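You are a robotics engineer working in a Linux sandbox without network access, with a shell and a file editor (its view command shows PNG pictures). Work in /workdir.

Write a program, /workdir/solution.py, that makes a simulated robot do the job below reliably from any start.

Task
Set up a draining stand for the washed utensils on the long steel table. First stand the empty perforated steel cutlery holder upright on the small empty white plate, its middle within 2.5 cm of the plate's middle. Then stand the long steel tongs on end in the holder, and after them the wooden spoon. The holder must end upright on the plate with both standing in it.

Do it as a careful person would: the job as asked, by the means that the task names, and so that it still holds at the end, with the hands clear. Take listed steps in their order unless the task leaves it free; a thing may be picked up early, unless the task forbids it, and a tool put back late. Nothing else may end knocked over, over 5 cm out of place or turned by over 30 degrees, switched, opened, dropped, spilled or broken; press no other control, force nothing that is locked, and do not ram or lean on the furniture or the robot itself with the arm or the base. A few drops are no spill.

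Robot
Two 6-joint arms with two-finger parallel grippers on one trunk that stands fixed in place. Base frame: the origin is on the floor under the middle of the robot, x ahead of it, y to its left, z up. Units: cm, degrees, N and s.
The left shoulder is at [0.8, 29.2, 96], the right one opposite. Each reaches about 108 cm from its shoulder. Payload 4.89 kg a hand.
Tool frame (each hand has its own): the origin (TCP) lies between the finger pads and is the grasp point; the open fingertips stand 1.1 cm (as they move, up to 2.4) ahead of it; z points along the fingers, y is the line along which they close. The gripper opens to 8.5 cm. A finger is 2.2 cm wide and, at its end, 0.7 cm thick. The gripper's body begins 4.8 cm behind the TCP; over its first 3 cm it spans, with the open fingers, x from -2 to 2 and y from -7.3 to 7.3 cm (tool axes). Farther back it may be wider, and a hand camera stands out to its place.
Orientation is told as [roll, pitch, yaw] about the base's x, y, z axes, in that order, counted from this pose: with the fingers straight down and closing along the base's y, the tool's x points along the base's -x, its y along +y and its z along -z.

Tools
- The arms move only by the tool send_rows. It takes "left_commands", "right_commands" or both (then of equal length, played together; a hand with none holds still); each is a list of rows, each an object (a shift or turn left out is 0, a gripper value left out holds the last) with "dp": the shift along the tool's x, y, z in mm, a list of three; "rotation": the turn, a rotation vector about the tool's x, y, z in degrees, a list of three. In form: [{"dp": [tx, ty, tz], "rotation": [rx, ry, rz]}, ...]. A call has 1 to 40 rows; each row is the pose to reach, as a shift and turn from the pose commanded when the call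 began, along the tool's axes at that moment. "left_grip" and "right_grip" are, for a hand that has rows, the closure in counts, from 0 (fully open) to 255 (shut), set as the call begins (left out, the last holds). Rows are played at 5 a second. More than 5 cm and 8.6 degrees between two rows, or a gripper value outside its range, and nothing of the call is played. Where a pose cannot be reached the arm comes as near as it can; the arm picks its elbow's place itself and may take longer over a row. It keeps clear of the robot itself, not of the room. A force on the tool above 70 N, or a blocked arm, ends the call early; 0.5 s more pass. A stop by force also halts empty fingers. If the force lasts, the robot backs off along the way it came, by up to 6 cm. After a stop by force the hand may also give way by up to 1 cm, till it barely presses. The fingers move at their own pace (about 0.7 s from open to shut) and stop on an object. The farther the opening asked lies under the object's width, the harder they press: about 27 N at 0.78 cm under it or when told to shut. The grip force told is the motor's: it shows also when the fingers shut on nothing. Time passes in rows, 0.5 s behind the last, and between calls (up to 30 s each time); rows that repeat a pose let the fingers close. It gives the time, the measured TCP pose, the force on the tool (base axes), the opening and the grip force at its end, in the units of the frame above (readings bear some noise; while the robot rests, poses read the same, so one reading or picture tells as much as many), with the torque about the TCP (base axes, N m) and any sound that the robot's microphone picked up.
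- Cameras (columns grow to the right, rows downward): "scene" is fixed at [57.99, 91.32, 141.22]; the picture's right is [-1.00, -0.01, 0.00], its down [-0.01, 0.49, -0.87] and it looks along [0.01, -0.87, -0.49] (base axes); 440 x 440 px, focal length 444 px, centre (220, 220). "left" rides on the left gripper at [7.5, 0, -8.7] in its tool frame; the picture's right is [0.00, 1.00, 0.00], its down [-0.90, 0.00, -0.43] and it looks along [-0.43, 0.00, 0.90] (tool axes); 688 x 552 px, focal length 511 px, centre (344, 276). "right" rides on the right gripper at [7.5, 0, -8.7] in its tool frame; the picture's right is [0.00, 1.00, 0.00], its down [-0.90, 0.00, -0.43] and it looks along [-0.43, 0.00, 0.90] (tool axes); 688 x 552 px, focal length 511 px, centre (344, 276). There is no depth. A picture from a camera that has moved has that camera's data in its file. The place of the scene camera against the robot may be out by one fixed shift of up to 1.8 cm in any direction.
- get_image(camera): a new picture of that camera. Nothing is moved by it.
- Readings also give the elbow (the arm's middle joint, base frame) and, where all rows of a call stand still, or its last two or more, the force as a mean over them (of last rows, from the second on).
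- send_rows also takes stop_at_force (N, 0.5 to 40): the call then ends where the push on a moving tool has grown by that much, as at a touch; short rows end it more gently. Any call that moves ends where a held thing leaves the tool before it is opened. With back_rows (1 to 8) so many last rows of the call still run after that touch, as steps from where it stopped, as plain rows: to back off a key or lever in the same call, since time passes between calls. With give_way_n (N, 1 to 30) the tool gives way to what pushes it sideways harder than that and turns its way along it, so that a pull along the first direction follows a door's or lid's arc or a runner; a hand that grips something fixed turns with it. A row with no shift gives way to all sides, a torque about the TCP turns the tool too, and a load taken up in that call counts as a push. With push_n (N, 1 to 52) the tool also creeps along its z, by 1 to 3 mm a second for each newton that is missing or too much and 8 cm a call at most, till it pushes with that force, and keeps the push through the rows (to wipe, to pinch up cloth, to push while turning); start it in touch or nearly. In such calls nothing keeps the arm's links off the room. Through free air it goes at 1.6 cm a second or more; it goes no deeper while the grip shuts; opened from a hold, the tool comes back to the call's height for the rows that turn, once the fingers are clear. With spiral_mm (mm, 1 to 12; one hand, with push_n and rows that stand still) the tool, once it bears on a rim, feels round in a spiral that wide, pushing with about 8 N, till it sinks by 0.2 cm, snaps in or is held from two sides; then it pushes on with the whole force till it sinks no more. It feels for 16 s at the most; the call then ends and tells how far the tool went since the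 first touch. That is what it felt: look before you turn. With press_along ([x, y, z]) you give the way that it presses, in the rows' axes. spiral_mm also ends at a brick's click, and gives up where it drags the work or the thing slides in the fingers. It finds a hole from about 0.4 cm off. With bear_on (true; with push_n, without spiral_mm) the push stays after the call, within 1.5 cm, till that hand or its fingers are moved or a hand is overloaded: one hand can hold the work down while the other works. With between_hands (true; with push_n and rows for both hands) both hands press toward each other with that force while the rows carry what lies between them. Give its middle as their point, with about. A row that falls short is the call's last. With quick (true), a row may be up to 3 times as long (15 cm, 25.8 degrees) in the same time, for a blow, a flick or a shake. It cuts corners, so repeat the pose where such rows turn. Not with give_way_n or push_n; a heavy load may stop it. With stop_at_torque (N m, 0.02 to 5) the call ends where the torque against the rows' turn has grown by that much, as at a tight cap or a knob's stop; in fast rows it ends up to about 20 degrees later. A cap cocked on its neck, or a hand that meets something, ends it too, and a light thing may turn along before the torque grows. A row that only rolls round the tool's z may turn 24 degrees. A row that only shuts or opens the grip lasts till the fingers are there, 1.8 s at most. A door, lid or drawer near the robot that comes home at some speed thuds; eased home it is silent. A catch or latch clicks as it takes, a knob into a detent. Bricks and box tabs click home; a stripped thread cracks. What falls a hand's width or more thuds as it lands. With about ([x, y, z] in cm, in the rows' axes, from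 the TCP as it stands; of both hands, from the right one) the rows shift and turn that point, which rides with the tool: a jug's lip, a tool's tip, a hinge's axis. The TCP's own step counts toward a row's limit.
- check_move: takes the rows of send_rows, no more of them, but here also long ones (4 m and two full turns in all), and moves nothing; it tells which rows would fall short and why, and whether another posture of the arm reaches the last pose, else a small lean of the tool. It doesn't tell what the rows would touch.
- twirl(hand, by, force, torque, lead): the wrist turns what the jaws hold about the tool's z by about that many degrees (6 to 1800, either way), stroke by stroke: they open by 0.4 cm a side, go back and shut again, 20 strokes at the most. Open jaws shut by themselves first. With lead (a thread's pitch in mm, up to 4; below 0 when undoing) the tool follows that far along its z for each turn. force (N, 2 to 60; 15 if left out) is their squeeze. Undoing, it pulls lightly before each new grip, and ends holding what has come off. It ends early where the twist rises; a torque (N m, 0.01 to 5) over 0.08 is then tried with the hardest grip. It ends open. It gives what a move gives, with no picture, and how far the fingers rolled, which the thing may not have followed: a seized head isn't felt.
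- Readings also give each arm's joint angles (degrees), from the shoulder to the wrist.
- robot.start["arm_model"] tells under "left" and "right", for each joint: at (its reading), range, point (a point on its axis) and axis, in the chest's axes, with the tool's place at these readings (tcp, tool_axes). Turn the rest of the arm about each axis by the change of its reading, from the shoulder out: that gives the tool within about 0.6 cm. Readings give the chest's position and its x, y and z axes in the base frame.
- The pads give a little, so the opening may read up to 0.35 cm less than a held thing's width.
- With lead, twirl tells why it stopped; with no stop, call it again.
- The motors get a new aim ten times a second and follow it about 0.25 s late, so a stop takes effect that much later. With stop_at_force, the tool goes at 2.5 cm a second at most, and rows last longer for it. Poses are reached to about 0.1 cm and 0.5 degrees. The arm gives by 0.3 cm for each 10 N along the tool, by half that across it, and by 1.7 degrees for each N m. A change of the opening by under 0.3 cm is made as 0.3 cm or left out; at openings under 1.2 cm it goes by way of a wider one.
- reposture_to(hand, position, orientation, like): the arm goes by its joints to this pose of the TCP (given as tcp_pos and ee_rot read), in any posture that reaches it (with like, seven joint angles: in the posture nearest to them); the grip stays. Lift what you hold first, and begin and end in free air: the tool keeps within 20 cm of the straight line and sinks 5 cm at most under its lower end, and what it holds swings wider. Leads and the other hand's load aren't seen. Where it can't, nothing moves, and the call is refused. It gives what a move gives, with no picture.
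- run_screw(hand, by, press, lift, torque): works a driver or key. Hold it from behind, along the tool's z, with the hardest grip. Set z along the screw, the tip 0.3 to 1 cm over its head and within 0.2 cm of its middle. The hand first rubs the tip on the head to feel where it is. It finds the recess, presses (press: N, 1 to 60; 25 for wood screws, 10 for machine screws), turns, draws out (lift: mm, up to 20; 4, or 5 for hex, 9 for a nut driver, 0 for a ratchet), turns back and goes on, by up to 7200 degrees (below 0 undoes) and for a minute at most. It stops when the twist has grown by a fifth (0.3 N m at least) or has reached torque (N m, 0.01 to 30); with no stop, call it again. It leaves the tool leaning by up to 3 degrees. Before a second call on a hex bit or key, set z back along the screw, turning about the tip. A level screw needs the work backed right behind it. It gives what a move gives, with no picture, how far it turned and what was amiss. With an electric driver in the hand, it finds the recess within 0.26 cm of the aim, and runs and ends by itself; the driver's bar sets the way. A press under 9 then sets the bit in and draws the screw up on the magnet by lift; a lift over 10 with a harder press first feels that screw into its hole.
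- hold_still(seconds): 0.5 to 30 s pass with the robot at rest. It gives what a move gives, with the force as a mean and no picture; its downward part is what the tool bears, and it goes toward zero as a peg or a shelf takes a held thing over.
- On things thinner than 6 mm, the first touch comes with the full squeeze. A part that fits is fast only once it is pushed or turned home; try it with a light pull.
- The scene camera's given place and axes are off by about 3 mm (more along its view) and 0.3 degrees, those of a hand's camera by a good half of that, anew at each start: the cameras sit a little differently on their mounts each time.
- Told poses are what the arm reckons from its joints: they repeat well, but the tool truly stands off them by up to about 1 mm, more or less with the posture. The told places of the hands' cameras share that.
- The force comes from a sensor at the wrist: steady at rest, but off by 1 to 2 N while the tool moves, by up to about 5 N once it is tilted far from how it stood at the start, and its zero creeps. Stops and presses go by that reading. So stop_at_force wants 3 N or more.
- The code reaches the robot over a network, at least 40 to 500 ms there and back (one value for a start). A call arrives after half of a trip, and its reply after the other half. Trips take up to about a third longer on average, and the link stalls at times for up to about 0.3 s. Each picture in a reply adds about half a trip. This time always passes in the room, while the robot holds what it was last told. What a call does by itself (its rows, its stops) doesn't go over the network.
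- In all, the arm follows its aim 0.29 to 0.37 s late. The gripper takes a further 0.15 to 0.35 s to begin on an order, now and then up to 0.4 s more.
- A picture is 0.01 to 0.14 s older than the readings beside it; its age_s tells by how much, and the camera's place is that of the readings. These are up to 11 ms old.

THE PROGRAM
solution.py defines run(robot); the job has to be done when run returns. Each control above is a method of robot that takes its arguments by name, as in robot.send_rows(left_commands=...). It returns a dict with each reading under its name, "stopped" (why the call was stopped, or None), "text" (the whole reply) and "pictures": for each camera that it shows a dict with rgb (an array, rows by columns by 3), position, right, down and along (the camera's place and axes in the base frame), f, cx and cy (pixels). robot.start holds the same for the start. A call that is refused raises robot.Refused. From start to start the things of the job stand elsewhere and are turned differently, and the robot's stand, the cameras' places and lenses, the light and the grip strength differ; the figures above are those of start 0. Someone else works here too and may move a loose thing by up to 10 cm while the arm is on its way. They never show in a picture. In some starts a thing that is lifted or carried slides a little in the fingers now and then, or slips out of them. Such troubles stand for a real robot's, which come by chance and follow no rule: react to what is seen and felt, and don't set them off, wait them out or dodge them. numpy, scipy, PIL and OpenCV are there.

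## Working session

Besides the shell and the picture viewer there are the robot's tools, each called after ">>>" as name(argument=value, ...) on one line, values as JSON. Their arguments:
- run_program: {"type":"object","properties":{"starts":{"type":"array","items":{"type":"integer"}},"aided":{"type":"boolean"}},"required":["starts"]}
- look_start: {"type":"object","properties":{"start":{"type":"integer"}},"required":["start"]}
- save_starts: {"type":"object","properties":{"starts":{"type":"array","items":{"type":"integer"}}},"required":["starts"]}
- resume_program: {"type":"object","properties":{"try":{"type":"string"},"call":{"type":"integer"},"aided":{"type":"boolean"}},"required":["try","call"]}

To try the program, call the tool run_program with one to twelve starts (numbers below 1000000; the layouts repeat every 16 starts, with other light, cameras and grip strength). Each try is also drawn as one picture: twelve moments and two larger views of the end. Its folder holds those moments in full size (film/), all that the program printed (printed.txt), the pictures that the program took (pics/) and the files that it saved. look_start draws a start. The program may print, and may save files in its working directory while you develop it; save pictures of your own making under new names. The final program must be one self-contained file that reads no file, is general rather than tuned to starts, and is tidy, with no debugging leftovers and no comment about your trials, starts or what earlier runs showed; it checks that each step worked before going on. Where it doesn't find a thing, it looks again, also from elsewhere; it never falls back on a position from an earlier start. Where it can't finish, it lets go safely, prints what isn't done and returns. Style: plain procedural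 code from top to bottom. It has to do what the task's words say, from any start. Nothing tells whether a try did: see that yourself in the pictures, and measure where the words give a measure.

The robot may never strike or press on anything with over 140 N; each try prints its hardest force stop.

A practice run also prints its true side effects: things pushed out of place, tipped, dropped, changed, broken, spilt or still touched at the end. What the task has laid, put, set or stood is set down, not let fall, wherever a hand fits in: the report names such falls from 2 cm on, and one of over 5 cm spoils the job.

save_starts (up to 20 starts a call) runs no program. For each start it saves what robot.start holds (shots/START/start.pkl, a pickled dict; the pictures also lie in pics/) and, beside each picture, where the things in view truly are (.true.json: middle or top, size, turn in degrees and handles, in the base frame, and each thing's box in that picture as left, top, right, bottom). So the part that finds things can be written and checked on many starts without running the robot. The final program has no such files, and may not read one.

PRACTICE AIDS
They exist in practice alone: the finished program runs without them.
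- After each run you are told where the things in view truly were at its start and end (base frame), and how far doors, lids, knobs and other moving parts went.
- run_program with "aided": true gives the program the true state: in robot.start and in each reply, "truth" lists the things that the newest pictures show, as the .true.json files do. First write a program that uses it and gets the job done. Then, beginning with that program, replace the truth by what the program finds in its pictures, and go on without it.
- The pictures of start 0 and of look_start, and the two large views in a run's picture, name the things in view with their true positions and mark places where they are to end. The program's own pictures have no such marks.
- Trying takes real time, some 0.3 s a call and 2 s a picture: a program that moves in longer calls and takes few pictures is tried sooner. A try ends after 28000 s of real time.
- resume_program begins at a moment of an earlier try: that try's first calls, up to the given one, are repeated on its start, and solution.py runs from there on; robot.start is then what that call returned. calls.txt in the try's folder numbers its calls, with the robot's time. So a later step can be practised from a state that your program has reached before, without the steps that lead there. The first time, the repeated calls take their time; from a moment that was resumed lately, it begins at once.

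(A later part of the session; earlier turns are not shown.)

View /workdir/dev/ov_s.png

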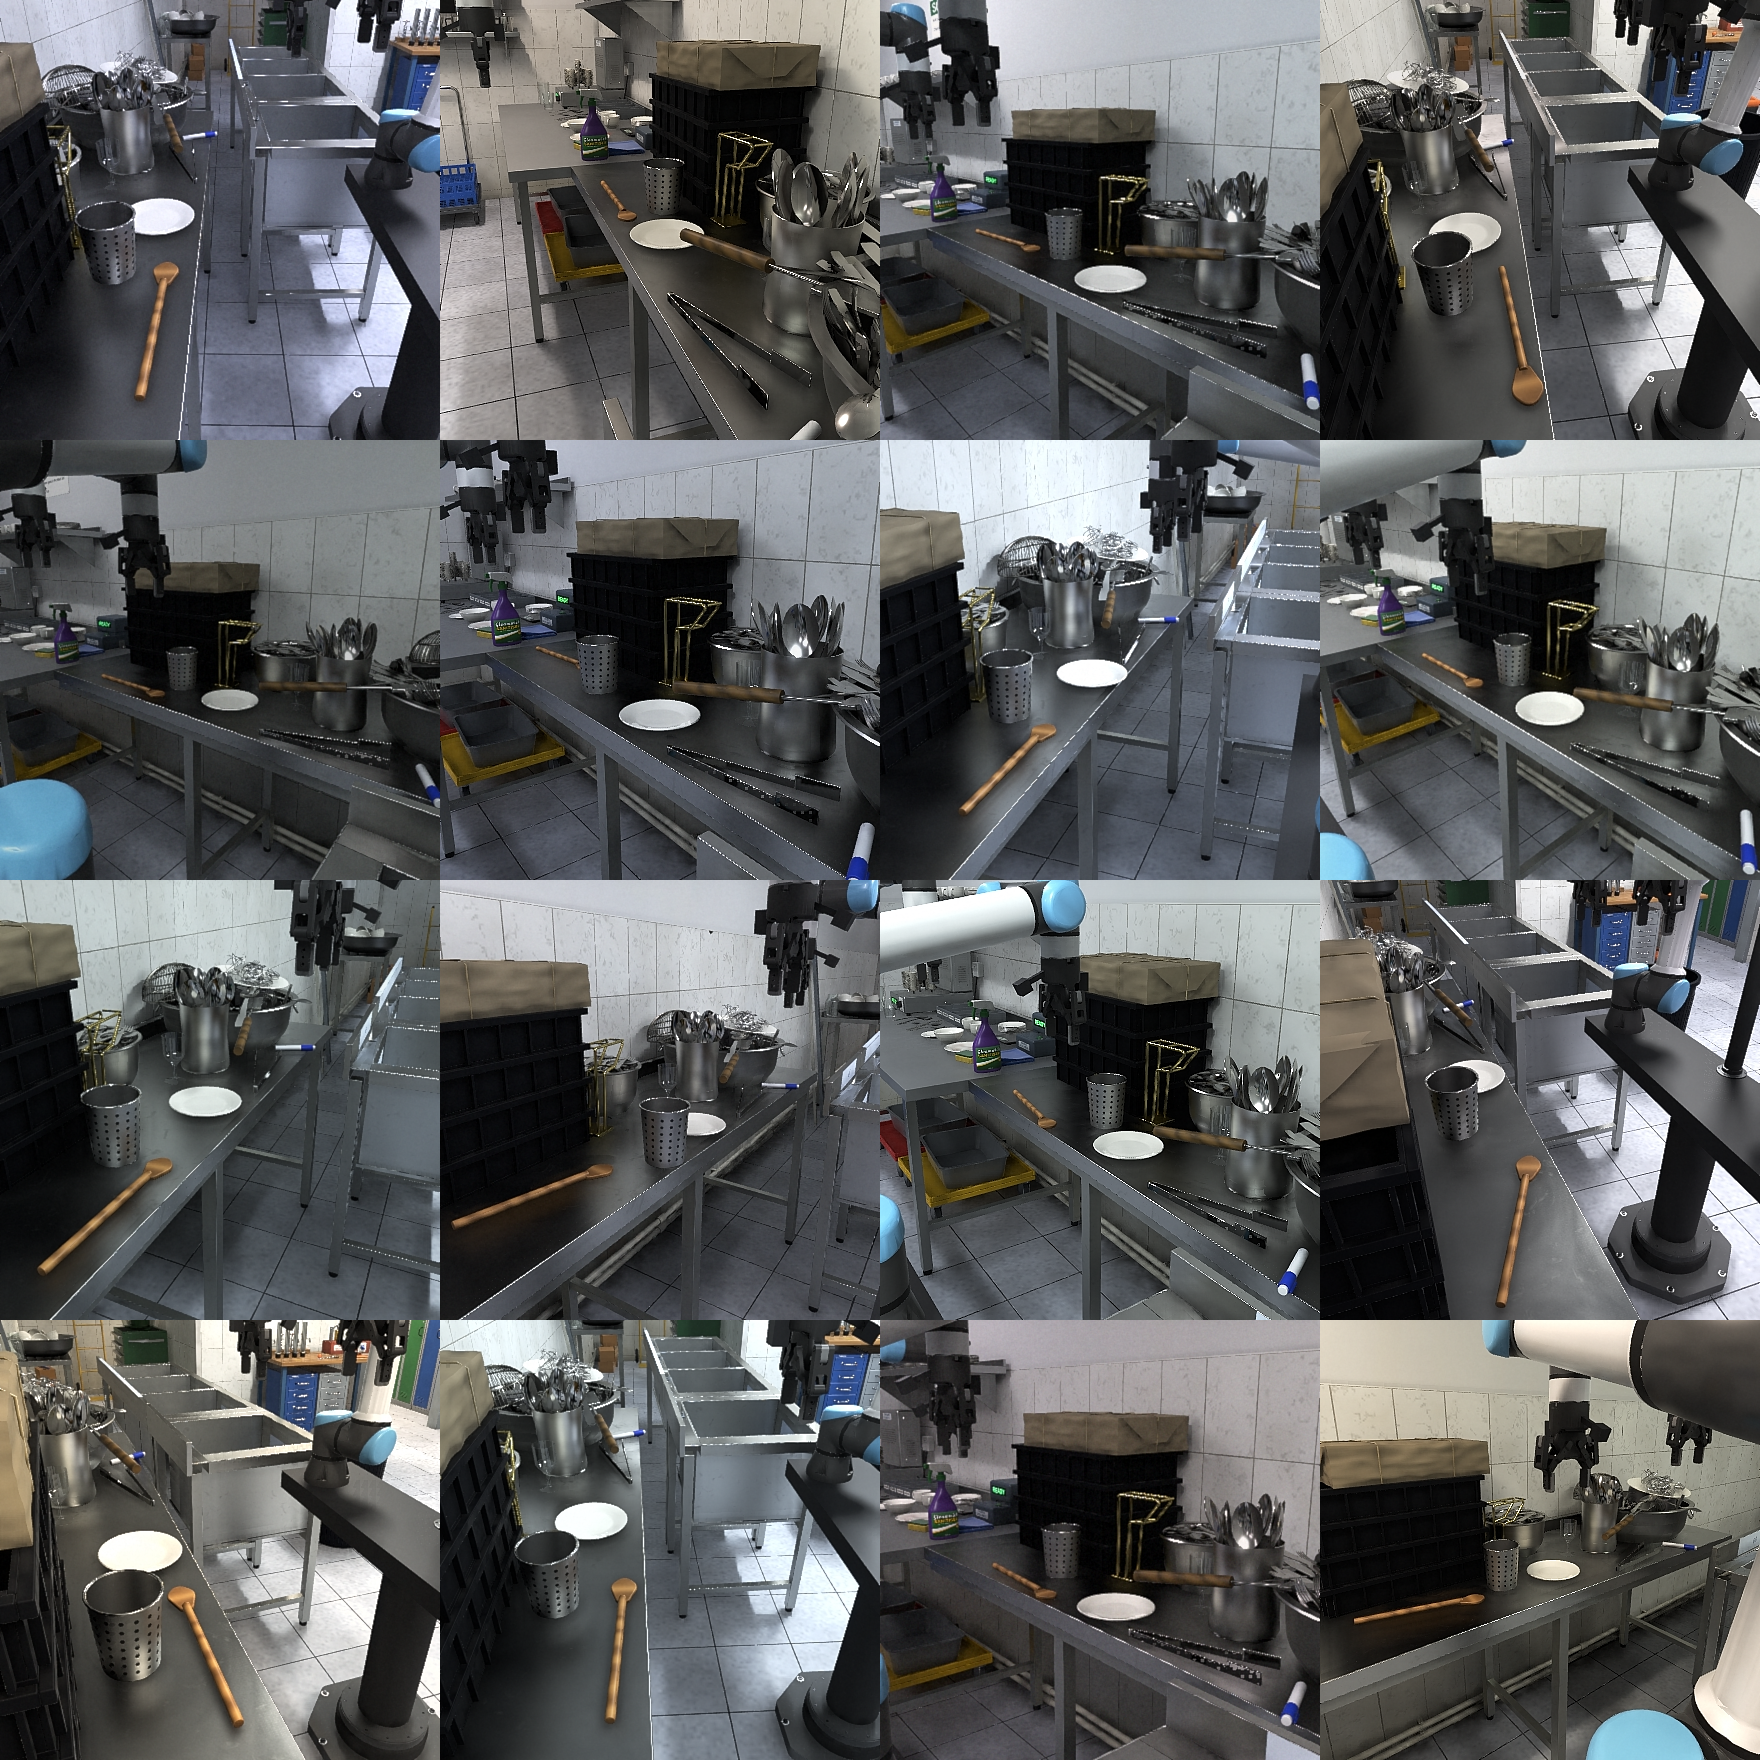

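View /workdir/dev/ov_r.png

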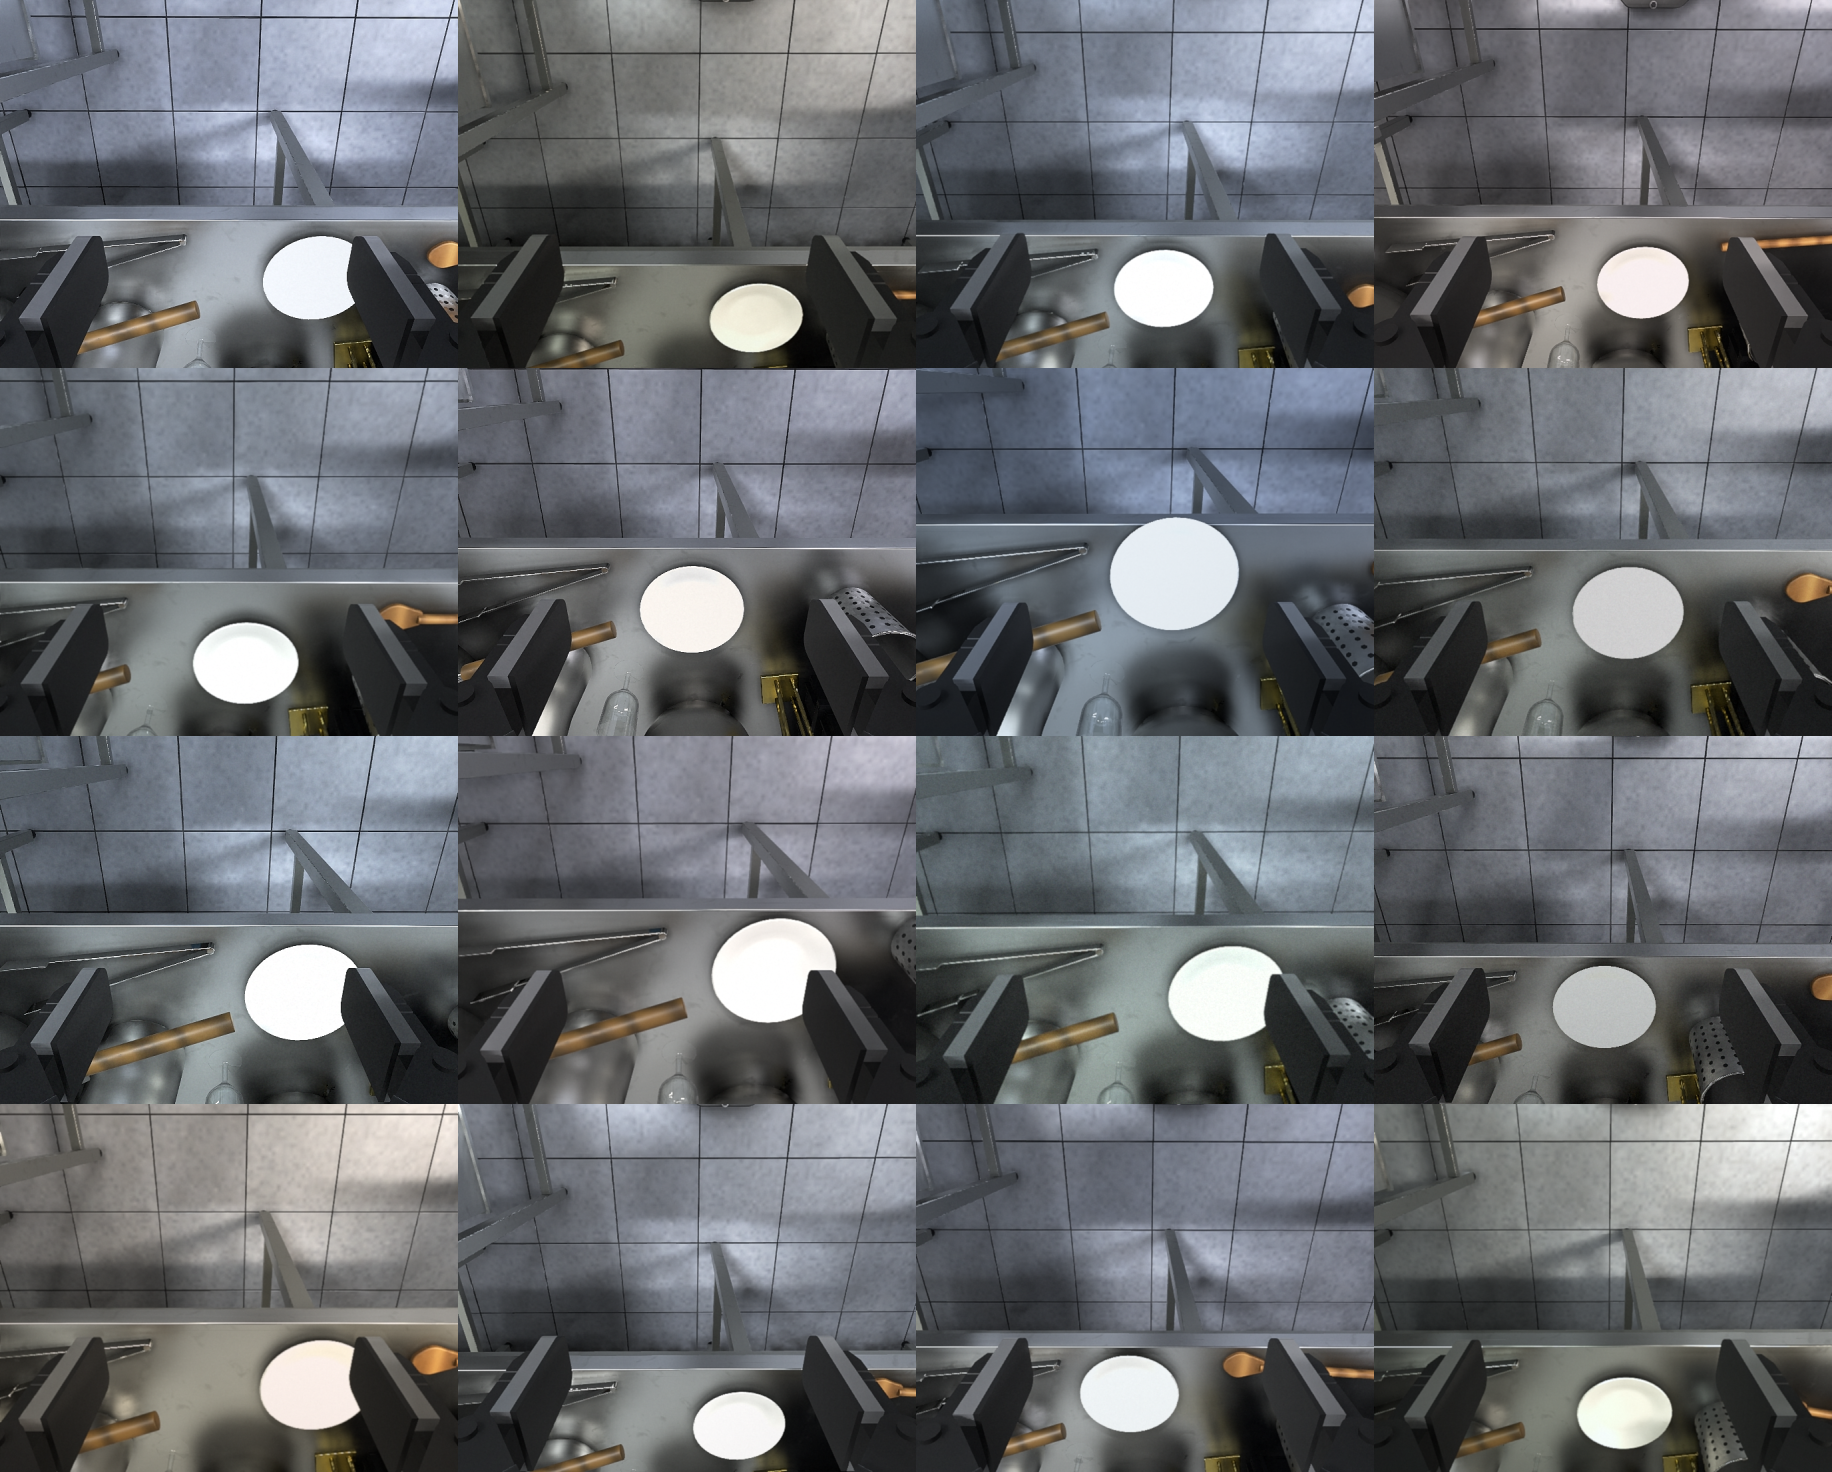

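```bash
cd /workdir; python3 -c "
import cv2,numpy as np
a=[cv2.resize(cv2.imread(f'shots/{s}/pics/000_scene.png'),None,fx=2,fy=2,interpolation=cv2.INTER_CUBIC) for s in (1,5)]
cv2.imwrite('dev/t.png',np.hstack(a))"; cat shots/9/pics/*true.json
```

```text
{"time_s": 0.0, "things": [{"name": "cutlery holder", "centre": [64.4, 5.2, 91.8], "size": [11.0, 10.8, 13.5], "yaw": -91.0, "tilt": 0, "foot_top_z": [85.0, 98.5], "box": [220, 330, 348, 497]}, {"name": "side plate", "centre": [69.2, -16.4, 85.9], "size": [18.0, 17.7, 1.8], "yaw": -49.0, "tilt": 0, "foot_top_z": [85.0, 86.8], "box": [31, 339, 190, 461]}, {"name": "long tongs", "centre": [64.4, -47.7, 86.3], "size": [31.5, 4.9, 2.6], "yaw": -77.0, "tilt": 0, "foot_top_z": [85.0, 87.6]}, {"name": "wooden spoon", "centre": [75.4, 32.4, 85.8], "size": [34.4, 5.3, 1.6], "yaw": -102.0, "tilt": 0, "foot_top_z": [85.0, 86.6], "box": [383, 402, 526, 449]}, {"name": "griddle turner", "centre": [72.3, -49.5, 99.4], "size": [42.0, 6.0, 2.5], "yaw": -75.0, "tilt": 9, "foot_top_z": [95.4, 103.3]}, {"name": "serving spoon", "centre": [78.4, -45.7, 100.0], "size": [28.3, 6.4, 2.1], "yaw": 119.0, "tilt": 81, "foot_top_z": [85.8, 114.2]}, {"name": "serving spoon", "centre": [80.0, -42.2, 99.3], "size": [28.3, 6.4, 2.1], "yaw": 136.0, "tilt": 101, "foot_top_z": [85.1, 113.5]}, {"name": "serving spoon", "centre": [83.7, -39.9, 100.4], "size": [28.3, 6.4, 2.1], "yaw": 99.0, "tilt": 64, "foot_top_z": [87.0, 113.8]}, {"name": "tongs arm", "centre": [69.3, -49.0, 86.0], "moves": "turns", "axis": [-0.01, 0.0, -1.0], "pivot": [62.8, -32.5, 85.0], "now": -0.0, "shut_open": [0.0, 14.0]}, {"name": "serving spoon", "centre": [83.5, -50.7, 100.0], "size": [28.3, 6.4, 2.1], "yaw": -66.0, "tilt": 83, "foot_top_z": [85.7, 114.3]}]}{"time_s": 0.0, "things":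 [{"name": "cutlery holder", "centre": [64.4, 5.2, 91.8], "size": [11.0, 10.8, 13.5], "yaw": -91.0, "tilt": 0, "foot_top_z": [85.0, 98.5], "box": [651, 270, 688, 372]}, {"name": "side plate", "centre": [69.2, -16.4, 85.9], "size": [18.0, 17.7, 1.8], "yaw": -49.0, "tilt": 0, "foot_top_z": [85.0, 86.8], "box": [381, 274, 568, 430]}, {"name": "long tongs", "centre": [64.4, -47.7, 86.3], "size": [31.5, 4.9, 2.6], "yaw": -77.0, "tilt": 0, "foot_top_z": [85.0, 87.6], "box": [0, 287, 315, 332]}, {"name": "wooden spoon", "centre": [75.4, 32.4, 85.8], "size": [34.4, 5.3, 1.6], "yaw": -102.0, "tilt": 0, "foot_top_z": [85.0, 86.6]}, {"name": "griddle turner", "centre": [72.3, -49.5, 99.4], "size": [42.0, 6.0, 2.5], "yaw": -75.0, "tilt": 9, "foot_top_z": [95.4, 103.3], "box": [137, 392, 345, 486]}, {"name": "serving spoon", "centre": [78.4, -45.7, 100.0], "size": [28.3, 6.4, 2.1], "yaw": 119.0, "tilt": 81, "foot_top_z": [85.8, 114.2]}, {"name": "serving spoon", "centre": [80.0, -42.2, 99.3], "size": [28.3, 6.4, 2.1], "yaw": 136.0, "tilt": 101, "foot_top_z": [85.1, 113.5]}, {"name": "serving spoon", "centre": [83.7, -39.9, 100.4], "size": [28.3, 6.4, 2.1], "yaw": 99.0, "tilt": 64, "foot_top_z": [87.0, 113.8]}, {"name": "tongs arm", "centre": [69.3, -49.0, 86.0], "moves": "turns", "axis": [-0.01, 0.0, -1.0], "pivot": [62.8, -32.5, 85.0], "now": -0.0, "shut_open": [0.0, 14.0], "box": [19, 299, 305, 403]}, {"name": "serving spoon", "centre": [83.5, -50.7, 100.0], "size": [28.3, 6.4, 2.1], "yaw": -66.0, "tilt": 83, "foot_top_z": [85.7, 114.3]}]}{"time_s": 0.0, "things": [{"name": "cutlery holder", "centre": [64.4, 5.2, 91.8], "size": [11.0, 10.8, 13.5], "yaw": -91.0, "tilt": 0, "foot_top_z": [85.0, 98.5], "box": [199, 217, 251, 288]}, {"name": "side plate", "centre": [69.2, -16.4, 85.9],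 "size": [18.0, 17.7, 1.8], "yaw": -49.0, "tilt": 0, "foot_top_z": [85.0, 86.8], "box": [247, 233, 286, 256]}, {"name": "long tongs", "centre": [64.4, -47.7, 86.3], "size": [31.5, 4.9, 2.6], "yaw": -77.0, "tilt": 0, "foot_top_z": [85.0, 87.6], "box": [296, 206, 327, 238]}, {"name": "wooden spoon", "centre": [75.4, 32.4, 85.8], "size": [34.4, 5.3, 1.6], "yaw": -102.0, "tilt": 0, "foot_top_z": [85.0, 86.6], "box": [11, 284, 173, 350]}, {"name": "griddle turner", "centre": [72.3, -49.5, 99.4], "size": [42.0, 6.0, 2.5], "yaw": -75.0, "tilt": 9, "foot_top_z": [95.4, 103.3], "box": [279, 160, 312, 203]}, {"name": "serving spoon", "centre": [78.4, -45.7, 100.0], "size": [28.3, 6.4, 2.1], "yaw": 119.0, "tilt": 81, "foot_top_z": [85.8, 114.2], "box": [269, 133, 284, 162]}, {"name": "serving spoon", "centre": [80.0, -42.2, 99.3], "size": [28.3, 6.4, 2.1], "yaw": 136.0, "tilt": 101, "foot_top_z": [85.1, 113.5], "box": [258, 137, 276, 163]}, {"name": "serving spoon", "centre": [83.7, -39.9, 100.4], "size": [28.3, 6.4, 2.1], "yaw": 99.0, "tilt": 64, "foot_top_z": [87.0, 113.8], "box": [237, 138, 257, 163]}, {"name": "tongs arm", "centre": [69.3, -49.0, 86.0], "moves": "turns", "axis": [-0.01, 0.0, -1.0], "pivot": [62.8, -32.5, 85.0], "now": -0.0, "shut_open": [0.0, 14.0], "box": [297, 204, 304, 232]}, {"name": "serving spoon", "centre": [83.5, -50.7, 100.0], "size": [28.3, 6.4, 2.1], "yaw": -66.0, "tilt": 83, "foot_top_z": [85.7, 114.3], "box": [259, 130, 274, 146]}]}
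```

View /workdir/dev/t.png

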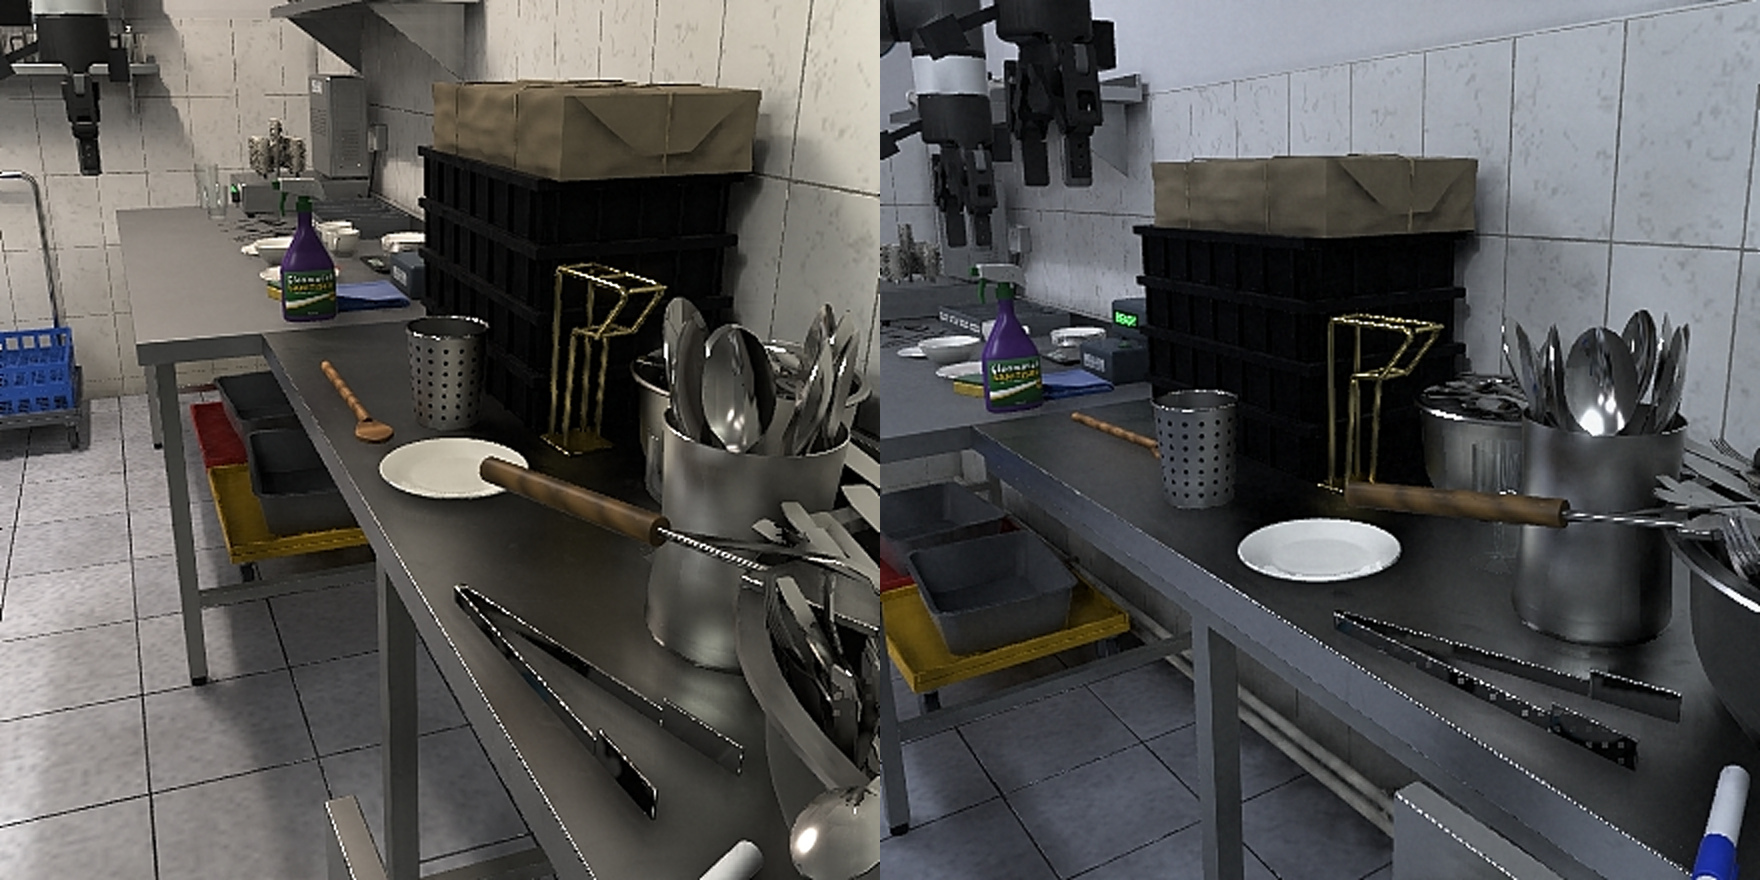

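```bash
cd /workdir; cat > solution.py <<'E'
import numpy as np, pickle, time
from scipy.spatial.transform import Rotation as Rot
R0=np.diag([-1.,1.,-1.])
def rpy(r,p,y): return Rot.from_euler('xyz',[r,p,y],degrees=True).as_matrix()@R0
def run(robot):
    cur={h:(np.array(robot.start[h+'_tcp_pos']),rpy(*robot.start[h+'_ee_rot'])) for h in ('left','right')}
    log=[]
    def go(**t):
        n=1
        for h,(p,R) in t.items():
            p0,Ra=cur[h]
            n=max(n,int(np.ceil(np.linalg.norm(np.array(p)-p0)/4)),int(np.ceil(np.degrees(Rot.from_matrix(Ra.T@R).magnitude())/8)))
        kw={}
        for h,(p,R) in t.items():
            p0,Ra=cur[h]
            d=Ra.T@(np.array(p)-p0)*10; rv=Rot.from_matrix(Ra.T@R).as_rotvec(degrees=True)
            kw[h+'_commands']=[{'dp':list(d*k/n),'rotation':list(rv*k/n)} for k in list(range(1,n+1))+[n]]
            cur[h]=(np.array(p,float),R)
        c=robot.check_move(**kw); print('CHECK',c['text'])
        r=robot.send_rows(**kw); print(r['text'], list(r.keys()), list(r.get('pictures',{})))
        return r
    def shot(c):
        r=robot.get_image(camera=c); log.append(r); print('IMG',r['text'],list(r.keys()))
    go(left=([60,22,125],rpy(0,-10,0)),right=([58,-35,122],rpy(0,0,0)))
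    shot('left'); shot('right'); shot('scene')
    go(left=([60,22,125],rpy(0,-35,0)),right=([58,-35,122],rpy(0,-35,0)))
    shot('left'); shot('right')
    go(left=([72,10,122],rpy(0,5,0)),right=([68,-42,116],rpy(0,10,0)))
    shot('left'); shot('right')
    go(left=([50,25,125],rpy(0,0,0)),right=([58,-42,102],rpy(0,-15,0)))
    shot('right');shot('scene')
    go(right=([45,-42,125],rpy(-25,15,0)))
    shot('right')
    pickle.dump(log,open('log.pkl','wb'))
E
```

```text
(no output)
```

>>> run_program(starts=[0], aided=true)

```text
start 0: the program ran to its end; ended at 18 s after 20 calls; force stops 0; side effects: none; picture: runs/002_start0/film.png
truly, at the start (base frame, cm): cutlery holder middle [82.0, 16.2, 91.8], turned 72.0 degrees; side plate middle [75.6, -5.1, 85.9], turned 14.0 degrees; long tongs middle [69.4, -42.7, 86.3], turned -77.0 degrees; wooden spoon middle [71.0, 30.8, 85.8], turned -90.0 degrees
truly, at the end (base frame, cm): cutlery holder middle [82.0, 16.2, 91.8], turned 72.0 degrees; side plate middle [75.6, -5.1, 85.9], turned 14.0 degrees; long tongs middle [69.4, -42.7, 86.3], turned -77.0 degrees; wooden spoon middle [71.0, 30.8, 85.8], turned -90.0 degrees; griddle turner middle [77.2, -44.5, 99.4], turned -75.0 degrees; serving spoon middle [83.3, -40.7, 100.0], turned 119.0 degrees
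truly, parts that move: tongs arm turns from 0 (shut) to 14 (open) degrees: -0 at the start, -0 to -0 on the way, -0 at the end
force: 0.1
left_joint angles: [4.5, -3.4, 0.0, 77.4, 74.0, 89.9, 4.5]
left_elbow: [3.39, 41.5, 138.42]
right_tcp_pos: [57.96, -41.97, 101.99]
right_ee_rot: [0.2, -14.8, 0.1]
right_contact_force: [0.2, 0.0, 0.6]
right_torque: [0.01, 0.05, 0.0]
right_gripper_width: 8.52
right_finger_force: 0.1
right_joint angles: [-17.1, -2.6, 0.0, 115.9, 127.4, 85.5, -16.6]
right_elbow: [4.29, -40.82, 138.51]
left joints allow a turn about the tool's z of: [180.0, -170.0]
right joints allow a turn about the tool's z of: [190.0, -150.0]
chest position: [-0.01, -0.0, 96.02]
chest axes: [[1.0, 0.0, 0.0], [0.0, 1.0, 0.0], [0.0, 0.0, 1.0]] ['stopped', 'text', 'time', 'left_tcp_pos', 'left_ee_rot', 'left_contact_force', 'left_torque', 'left_gripper_width', 'left_finger_force', 'left_joint angles', 'left_elbow', 'right_tcp_pos', 'right_ee_rot', 'right_contact_force', 'right_torque', 'right_gripper_width', 'right_finger_force', 'right_joint angles', 'right_elbow', "left joints allow a turn about the tool's z of", "right joints allow a turn about the tool's z of", 'chest position', 'chest axes', 'truth', 'pictures'] []
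IMG taken ['stopped', 'text', 'taken', 'truth', 'pictures']
IMG taken ['stopped', 'text', 'taken', 'truth', 'pictures']
CHECK every row is in reach
time: 17.1
left_tcp_pos: [50.01, 25.04, 125.01]
left_ee_rot: [-0.1, 0.0, 0.0]
left_contact_force: [-0.2, -0.2, -0.2]
left_torque: [0.04, -0.01, 0.0]
left_gripper_width: 8.52
left_finger_force: 0.0
left_joint angles: [4.6, -3.3, 0.0, 77.4, 74.0, 89.9, 4.6]
left_elbow: [3.49, 41.5, 138.4]
right_tcp_pos: [45.0, -42.02, 125.06]
right_ee_rot: [-24.8, 15.0, 0.1]
right_contact_force: [0.8, 0.1, -0.5]
right_torque: [-0.05, 0.09, -0.01]
right_gripper_width: 8.52
right_finger_force: 0.0
right_joint angles: [-4.2, -5.1, 0.0, 80.0, 61.9, 115.8, -4.6]
right_elbow: [2.29, -41.02, 138.31]
right joints allow a turn about the tool's z of: [180.0, -170.0]
chest position: [-0.01, -0.0, 96.02]
chest axes: [[1.0, 0.0, 0.0], [0.0, 1.0, 0.0], [0.0, 0.0, 1.0]] ['stopped', 'text', 'time', 'left_tcp_pos', 'left_ee_rot', 'left_contact_force', 'left_torque', 'left_gripper_width', 'left_finger_force', 'left_joint angles', 'left_elbow', 'right_tcp_pos', 'right_ee_rot', 'right_contact_force', 'right_torque', 'right_gripper_width', 'right_finger_force', 'right_joint angles', 'right_elbow', "right joints allow a turn about the tool's z of", 'chest position', 'chest axes', 'truth', 'pictures'] []
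IMG taken ['stopped', 'text', 'taken', 'truth', 'pictures']
```

```bash
cd /workdir; ls -R runs/002_start0; cat runs/002_start0/calls.txt | cut -c1-200; grep -n CHECK runs/002_start0/printed.txt; head -30 runs/002_start0/printed.txt
```

```text
runs/002_start0:
calls.txt
film
film.png
log.pkl
pics
printed.txt
solution.py

runs/002_start0/film:
00_0s.png
01_0s.png
02_4s.png
03_4s.png
04_4s.png
05_10s.png
06_10s.png
07_14s.png
08_14s.png
09_14s.png
10_18s.png
11_18s.png

runs/002_start0/pics:
000_left.json
000_left.png
000_right.json
000_right.png
000_scene.json
000_scene.png
003_left.json
003_left.png
004_right.json
004_right.png
005_scene.json
005_scene.png
008_left.json
008_left.png
009_right.json
009_right.png
013_left.json
013_left.png
014_right.json
014_right.png
017_right.json
017_right.png
018_scene.json
018_scene.png
021_right.json
021_right.png
1 0.2 s check_move
2 2.8 s send_rows
3 3.0 s get_image
4 3.4 s get_image
5 3.8 s get_image
6 4.1 s check_move
7 6.2 s send_rows
8 6.5 s get_image
9 6.8 s get_image
10 7.3 s check_move
11 9.8 s send_rows
12 10.1 s get_image
13 10.5 s get_image
14 10.8 s check_move
15 13.6 s send_rows
16 13.8 s get_image
17 14.2 s get_image
18 14.6 s check_move
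19 17.1 s send_rows
20 17.3 s get_image
1:CHECK every row is in reach
26:CHECK every row is in reach
50:CHECK every row is in reach
74:CHECK every row is in reach
98:CHECK every row is in reach
CHECK every row is in reach
time: 2.8
left_tcp_pos: [59.99, 22.03, 124.97]
left_ee_rot: [-0.1, -9.8, -0.1]
left_contact_force: [0.0, -0.5, -0.1]
left_torque: [0.07, 0.02, 0.02]
left_gripper_width: 8.52
left_finger_force: 0.1
left_joint angles: [7.3, 5.3, 0.0, 71.7, 86.8, 91.1, 7.1]
left_elbow: [9.81, 40.79, 138.29]
right_tcp_pos: [57.96, -35.0, 121.99]
right_ee_rot: [0.0, 0.0, 0.0]
right_contact_force: [0.5, 0.9, 0.1]
right_torque: [-0.12, 0.08, 0.01]
right_gripper_width: 8.52
right_finger_force: 0.0
right_joint angles: [-7.1, 3.1, 0.0, 75.5, 78.6, 90.0, -7.1]
right_elbow: [8.38, -41.59, 138.4]
left joints allow a turn about the tool's z of: [180.0, -160.0]
right joints allow a turn about the tool's z of: [180.0, -160.0]
chest position: [-0.01, -0.0, 96.02]
chest axes: [[1.0, 0.0, 0.0001], [0.0, 1.0, 0.0], [-0.0001, 0.0, 1.0]] ['stopped', 'text', 'time', 'left_tcp_pos', 'left_ee_rot', 'left_contact_force', 'left_torque', 'left_gripper_width', 'left_finger_force', 'left_joint angles', 'left_elbow', 'right_tcp_pos', 'right_ee_rot', 'right_contact_force', 'right_torque', 'right_gripper_width', 'right_finger_force', 'right_joint angles', 'right_elbow', "left joints allow a turn about the tool's z of", "right joints allow a turn about the tool's z of", 'chest position', 'chest axes', 'truth', 'pictures'] []
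IMG taken ['stopped', 'text', 'taken', 'truth', 'pictures']
IMG taken ['stopped', 'text', 'taken', 'truth', 'pictures']
IMG taken ['stopped', 'text', 'taken', 'truth', 'pictures']
CHECK every row is in reach
time: 6.2
left_tcp_pos: [59.94, 22.04, 125.0]
left_ee_rot: [0.2, -35.1, -0.2]
left_contact_force: [0.9, -0.1, -0.3]
```

```bash
cd /workdir; cat > dev/mont.py <<'E'
import sys,cv2,numpy as np
# usage: mont.py cols scale files...
cols=int(sys.argv[1]); sc=float(sys.argv[2]); fs=sys.argv[3:]
ims=[cv2.imread(f) for f in fs]
H=max(i.shape[0] for i in ims); W=max(i.shape[1] for i in ims)
out=[]
for f,i in zip(fs,ims):
    c=np.zeros((H,W,3),np.uint8); c[:i.shape[0],:i.shape[1]]=i
    c=cv2.resize(c,None,fx=sc,fy=sc,interpolation=cv2.INTER_AREA if sc<1 else cv2.INTER_CUBIC)
    cv2.putText(c,f.split('/')[-1][:-4],(3,14),0,0.5,(0,255,255),1)
    out.append(c)
while len(out)%cols: out.append(np.zeros_like(out[0]))
cv2.imwrite('/workdir/dev/t.png',np.vstack([np.hstack(out[i:i+cols]) for i in range(0,len(out),cols)]))
E
P=runs/002_start0/pics; python3 dev/mont.py 2 1 $P/003_left.png $P/004_right.png $P/008_left.png $P/009_right.png $P/013_left.png $P/014_right.png $P/017_right.png $P/021_right.png
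```

```text
(no output)
```

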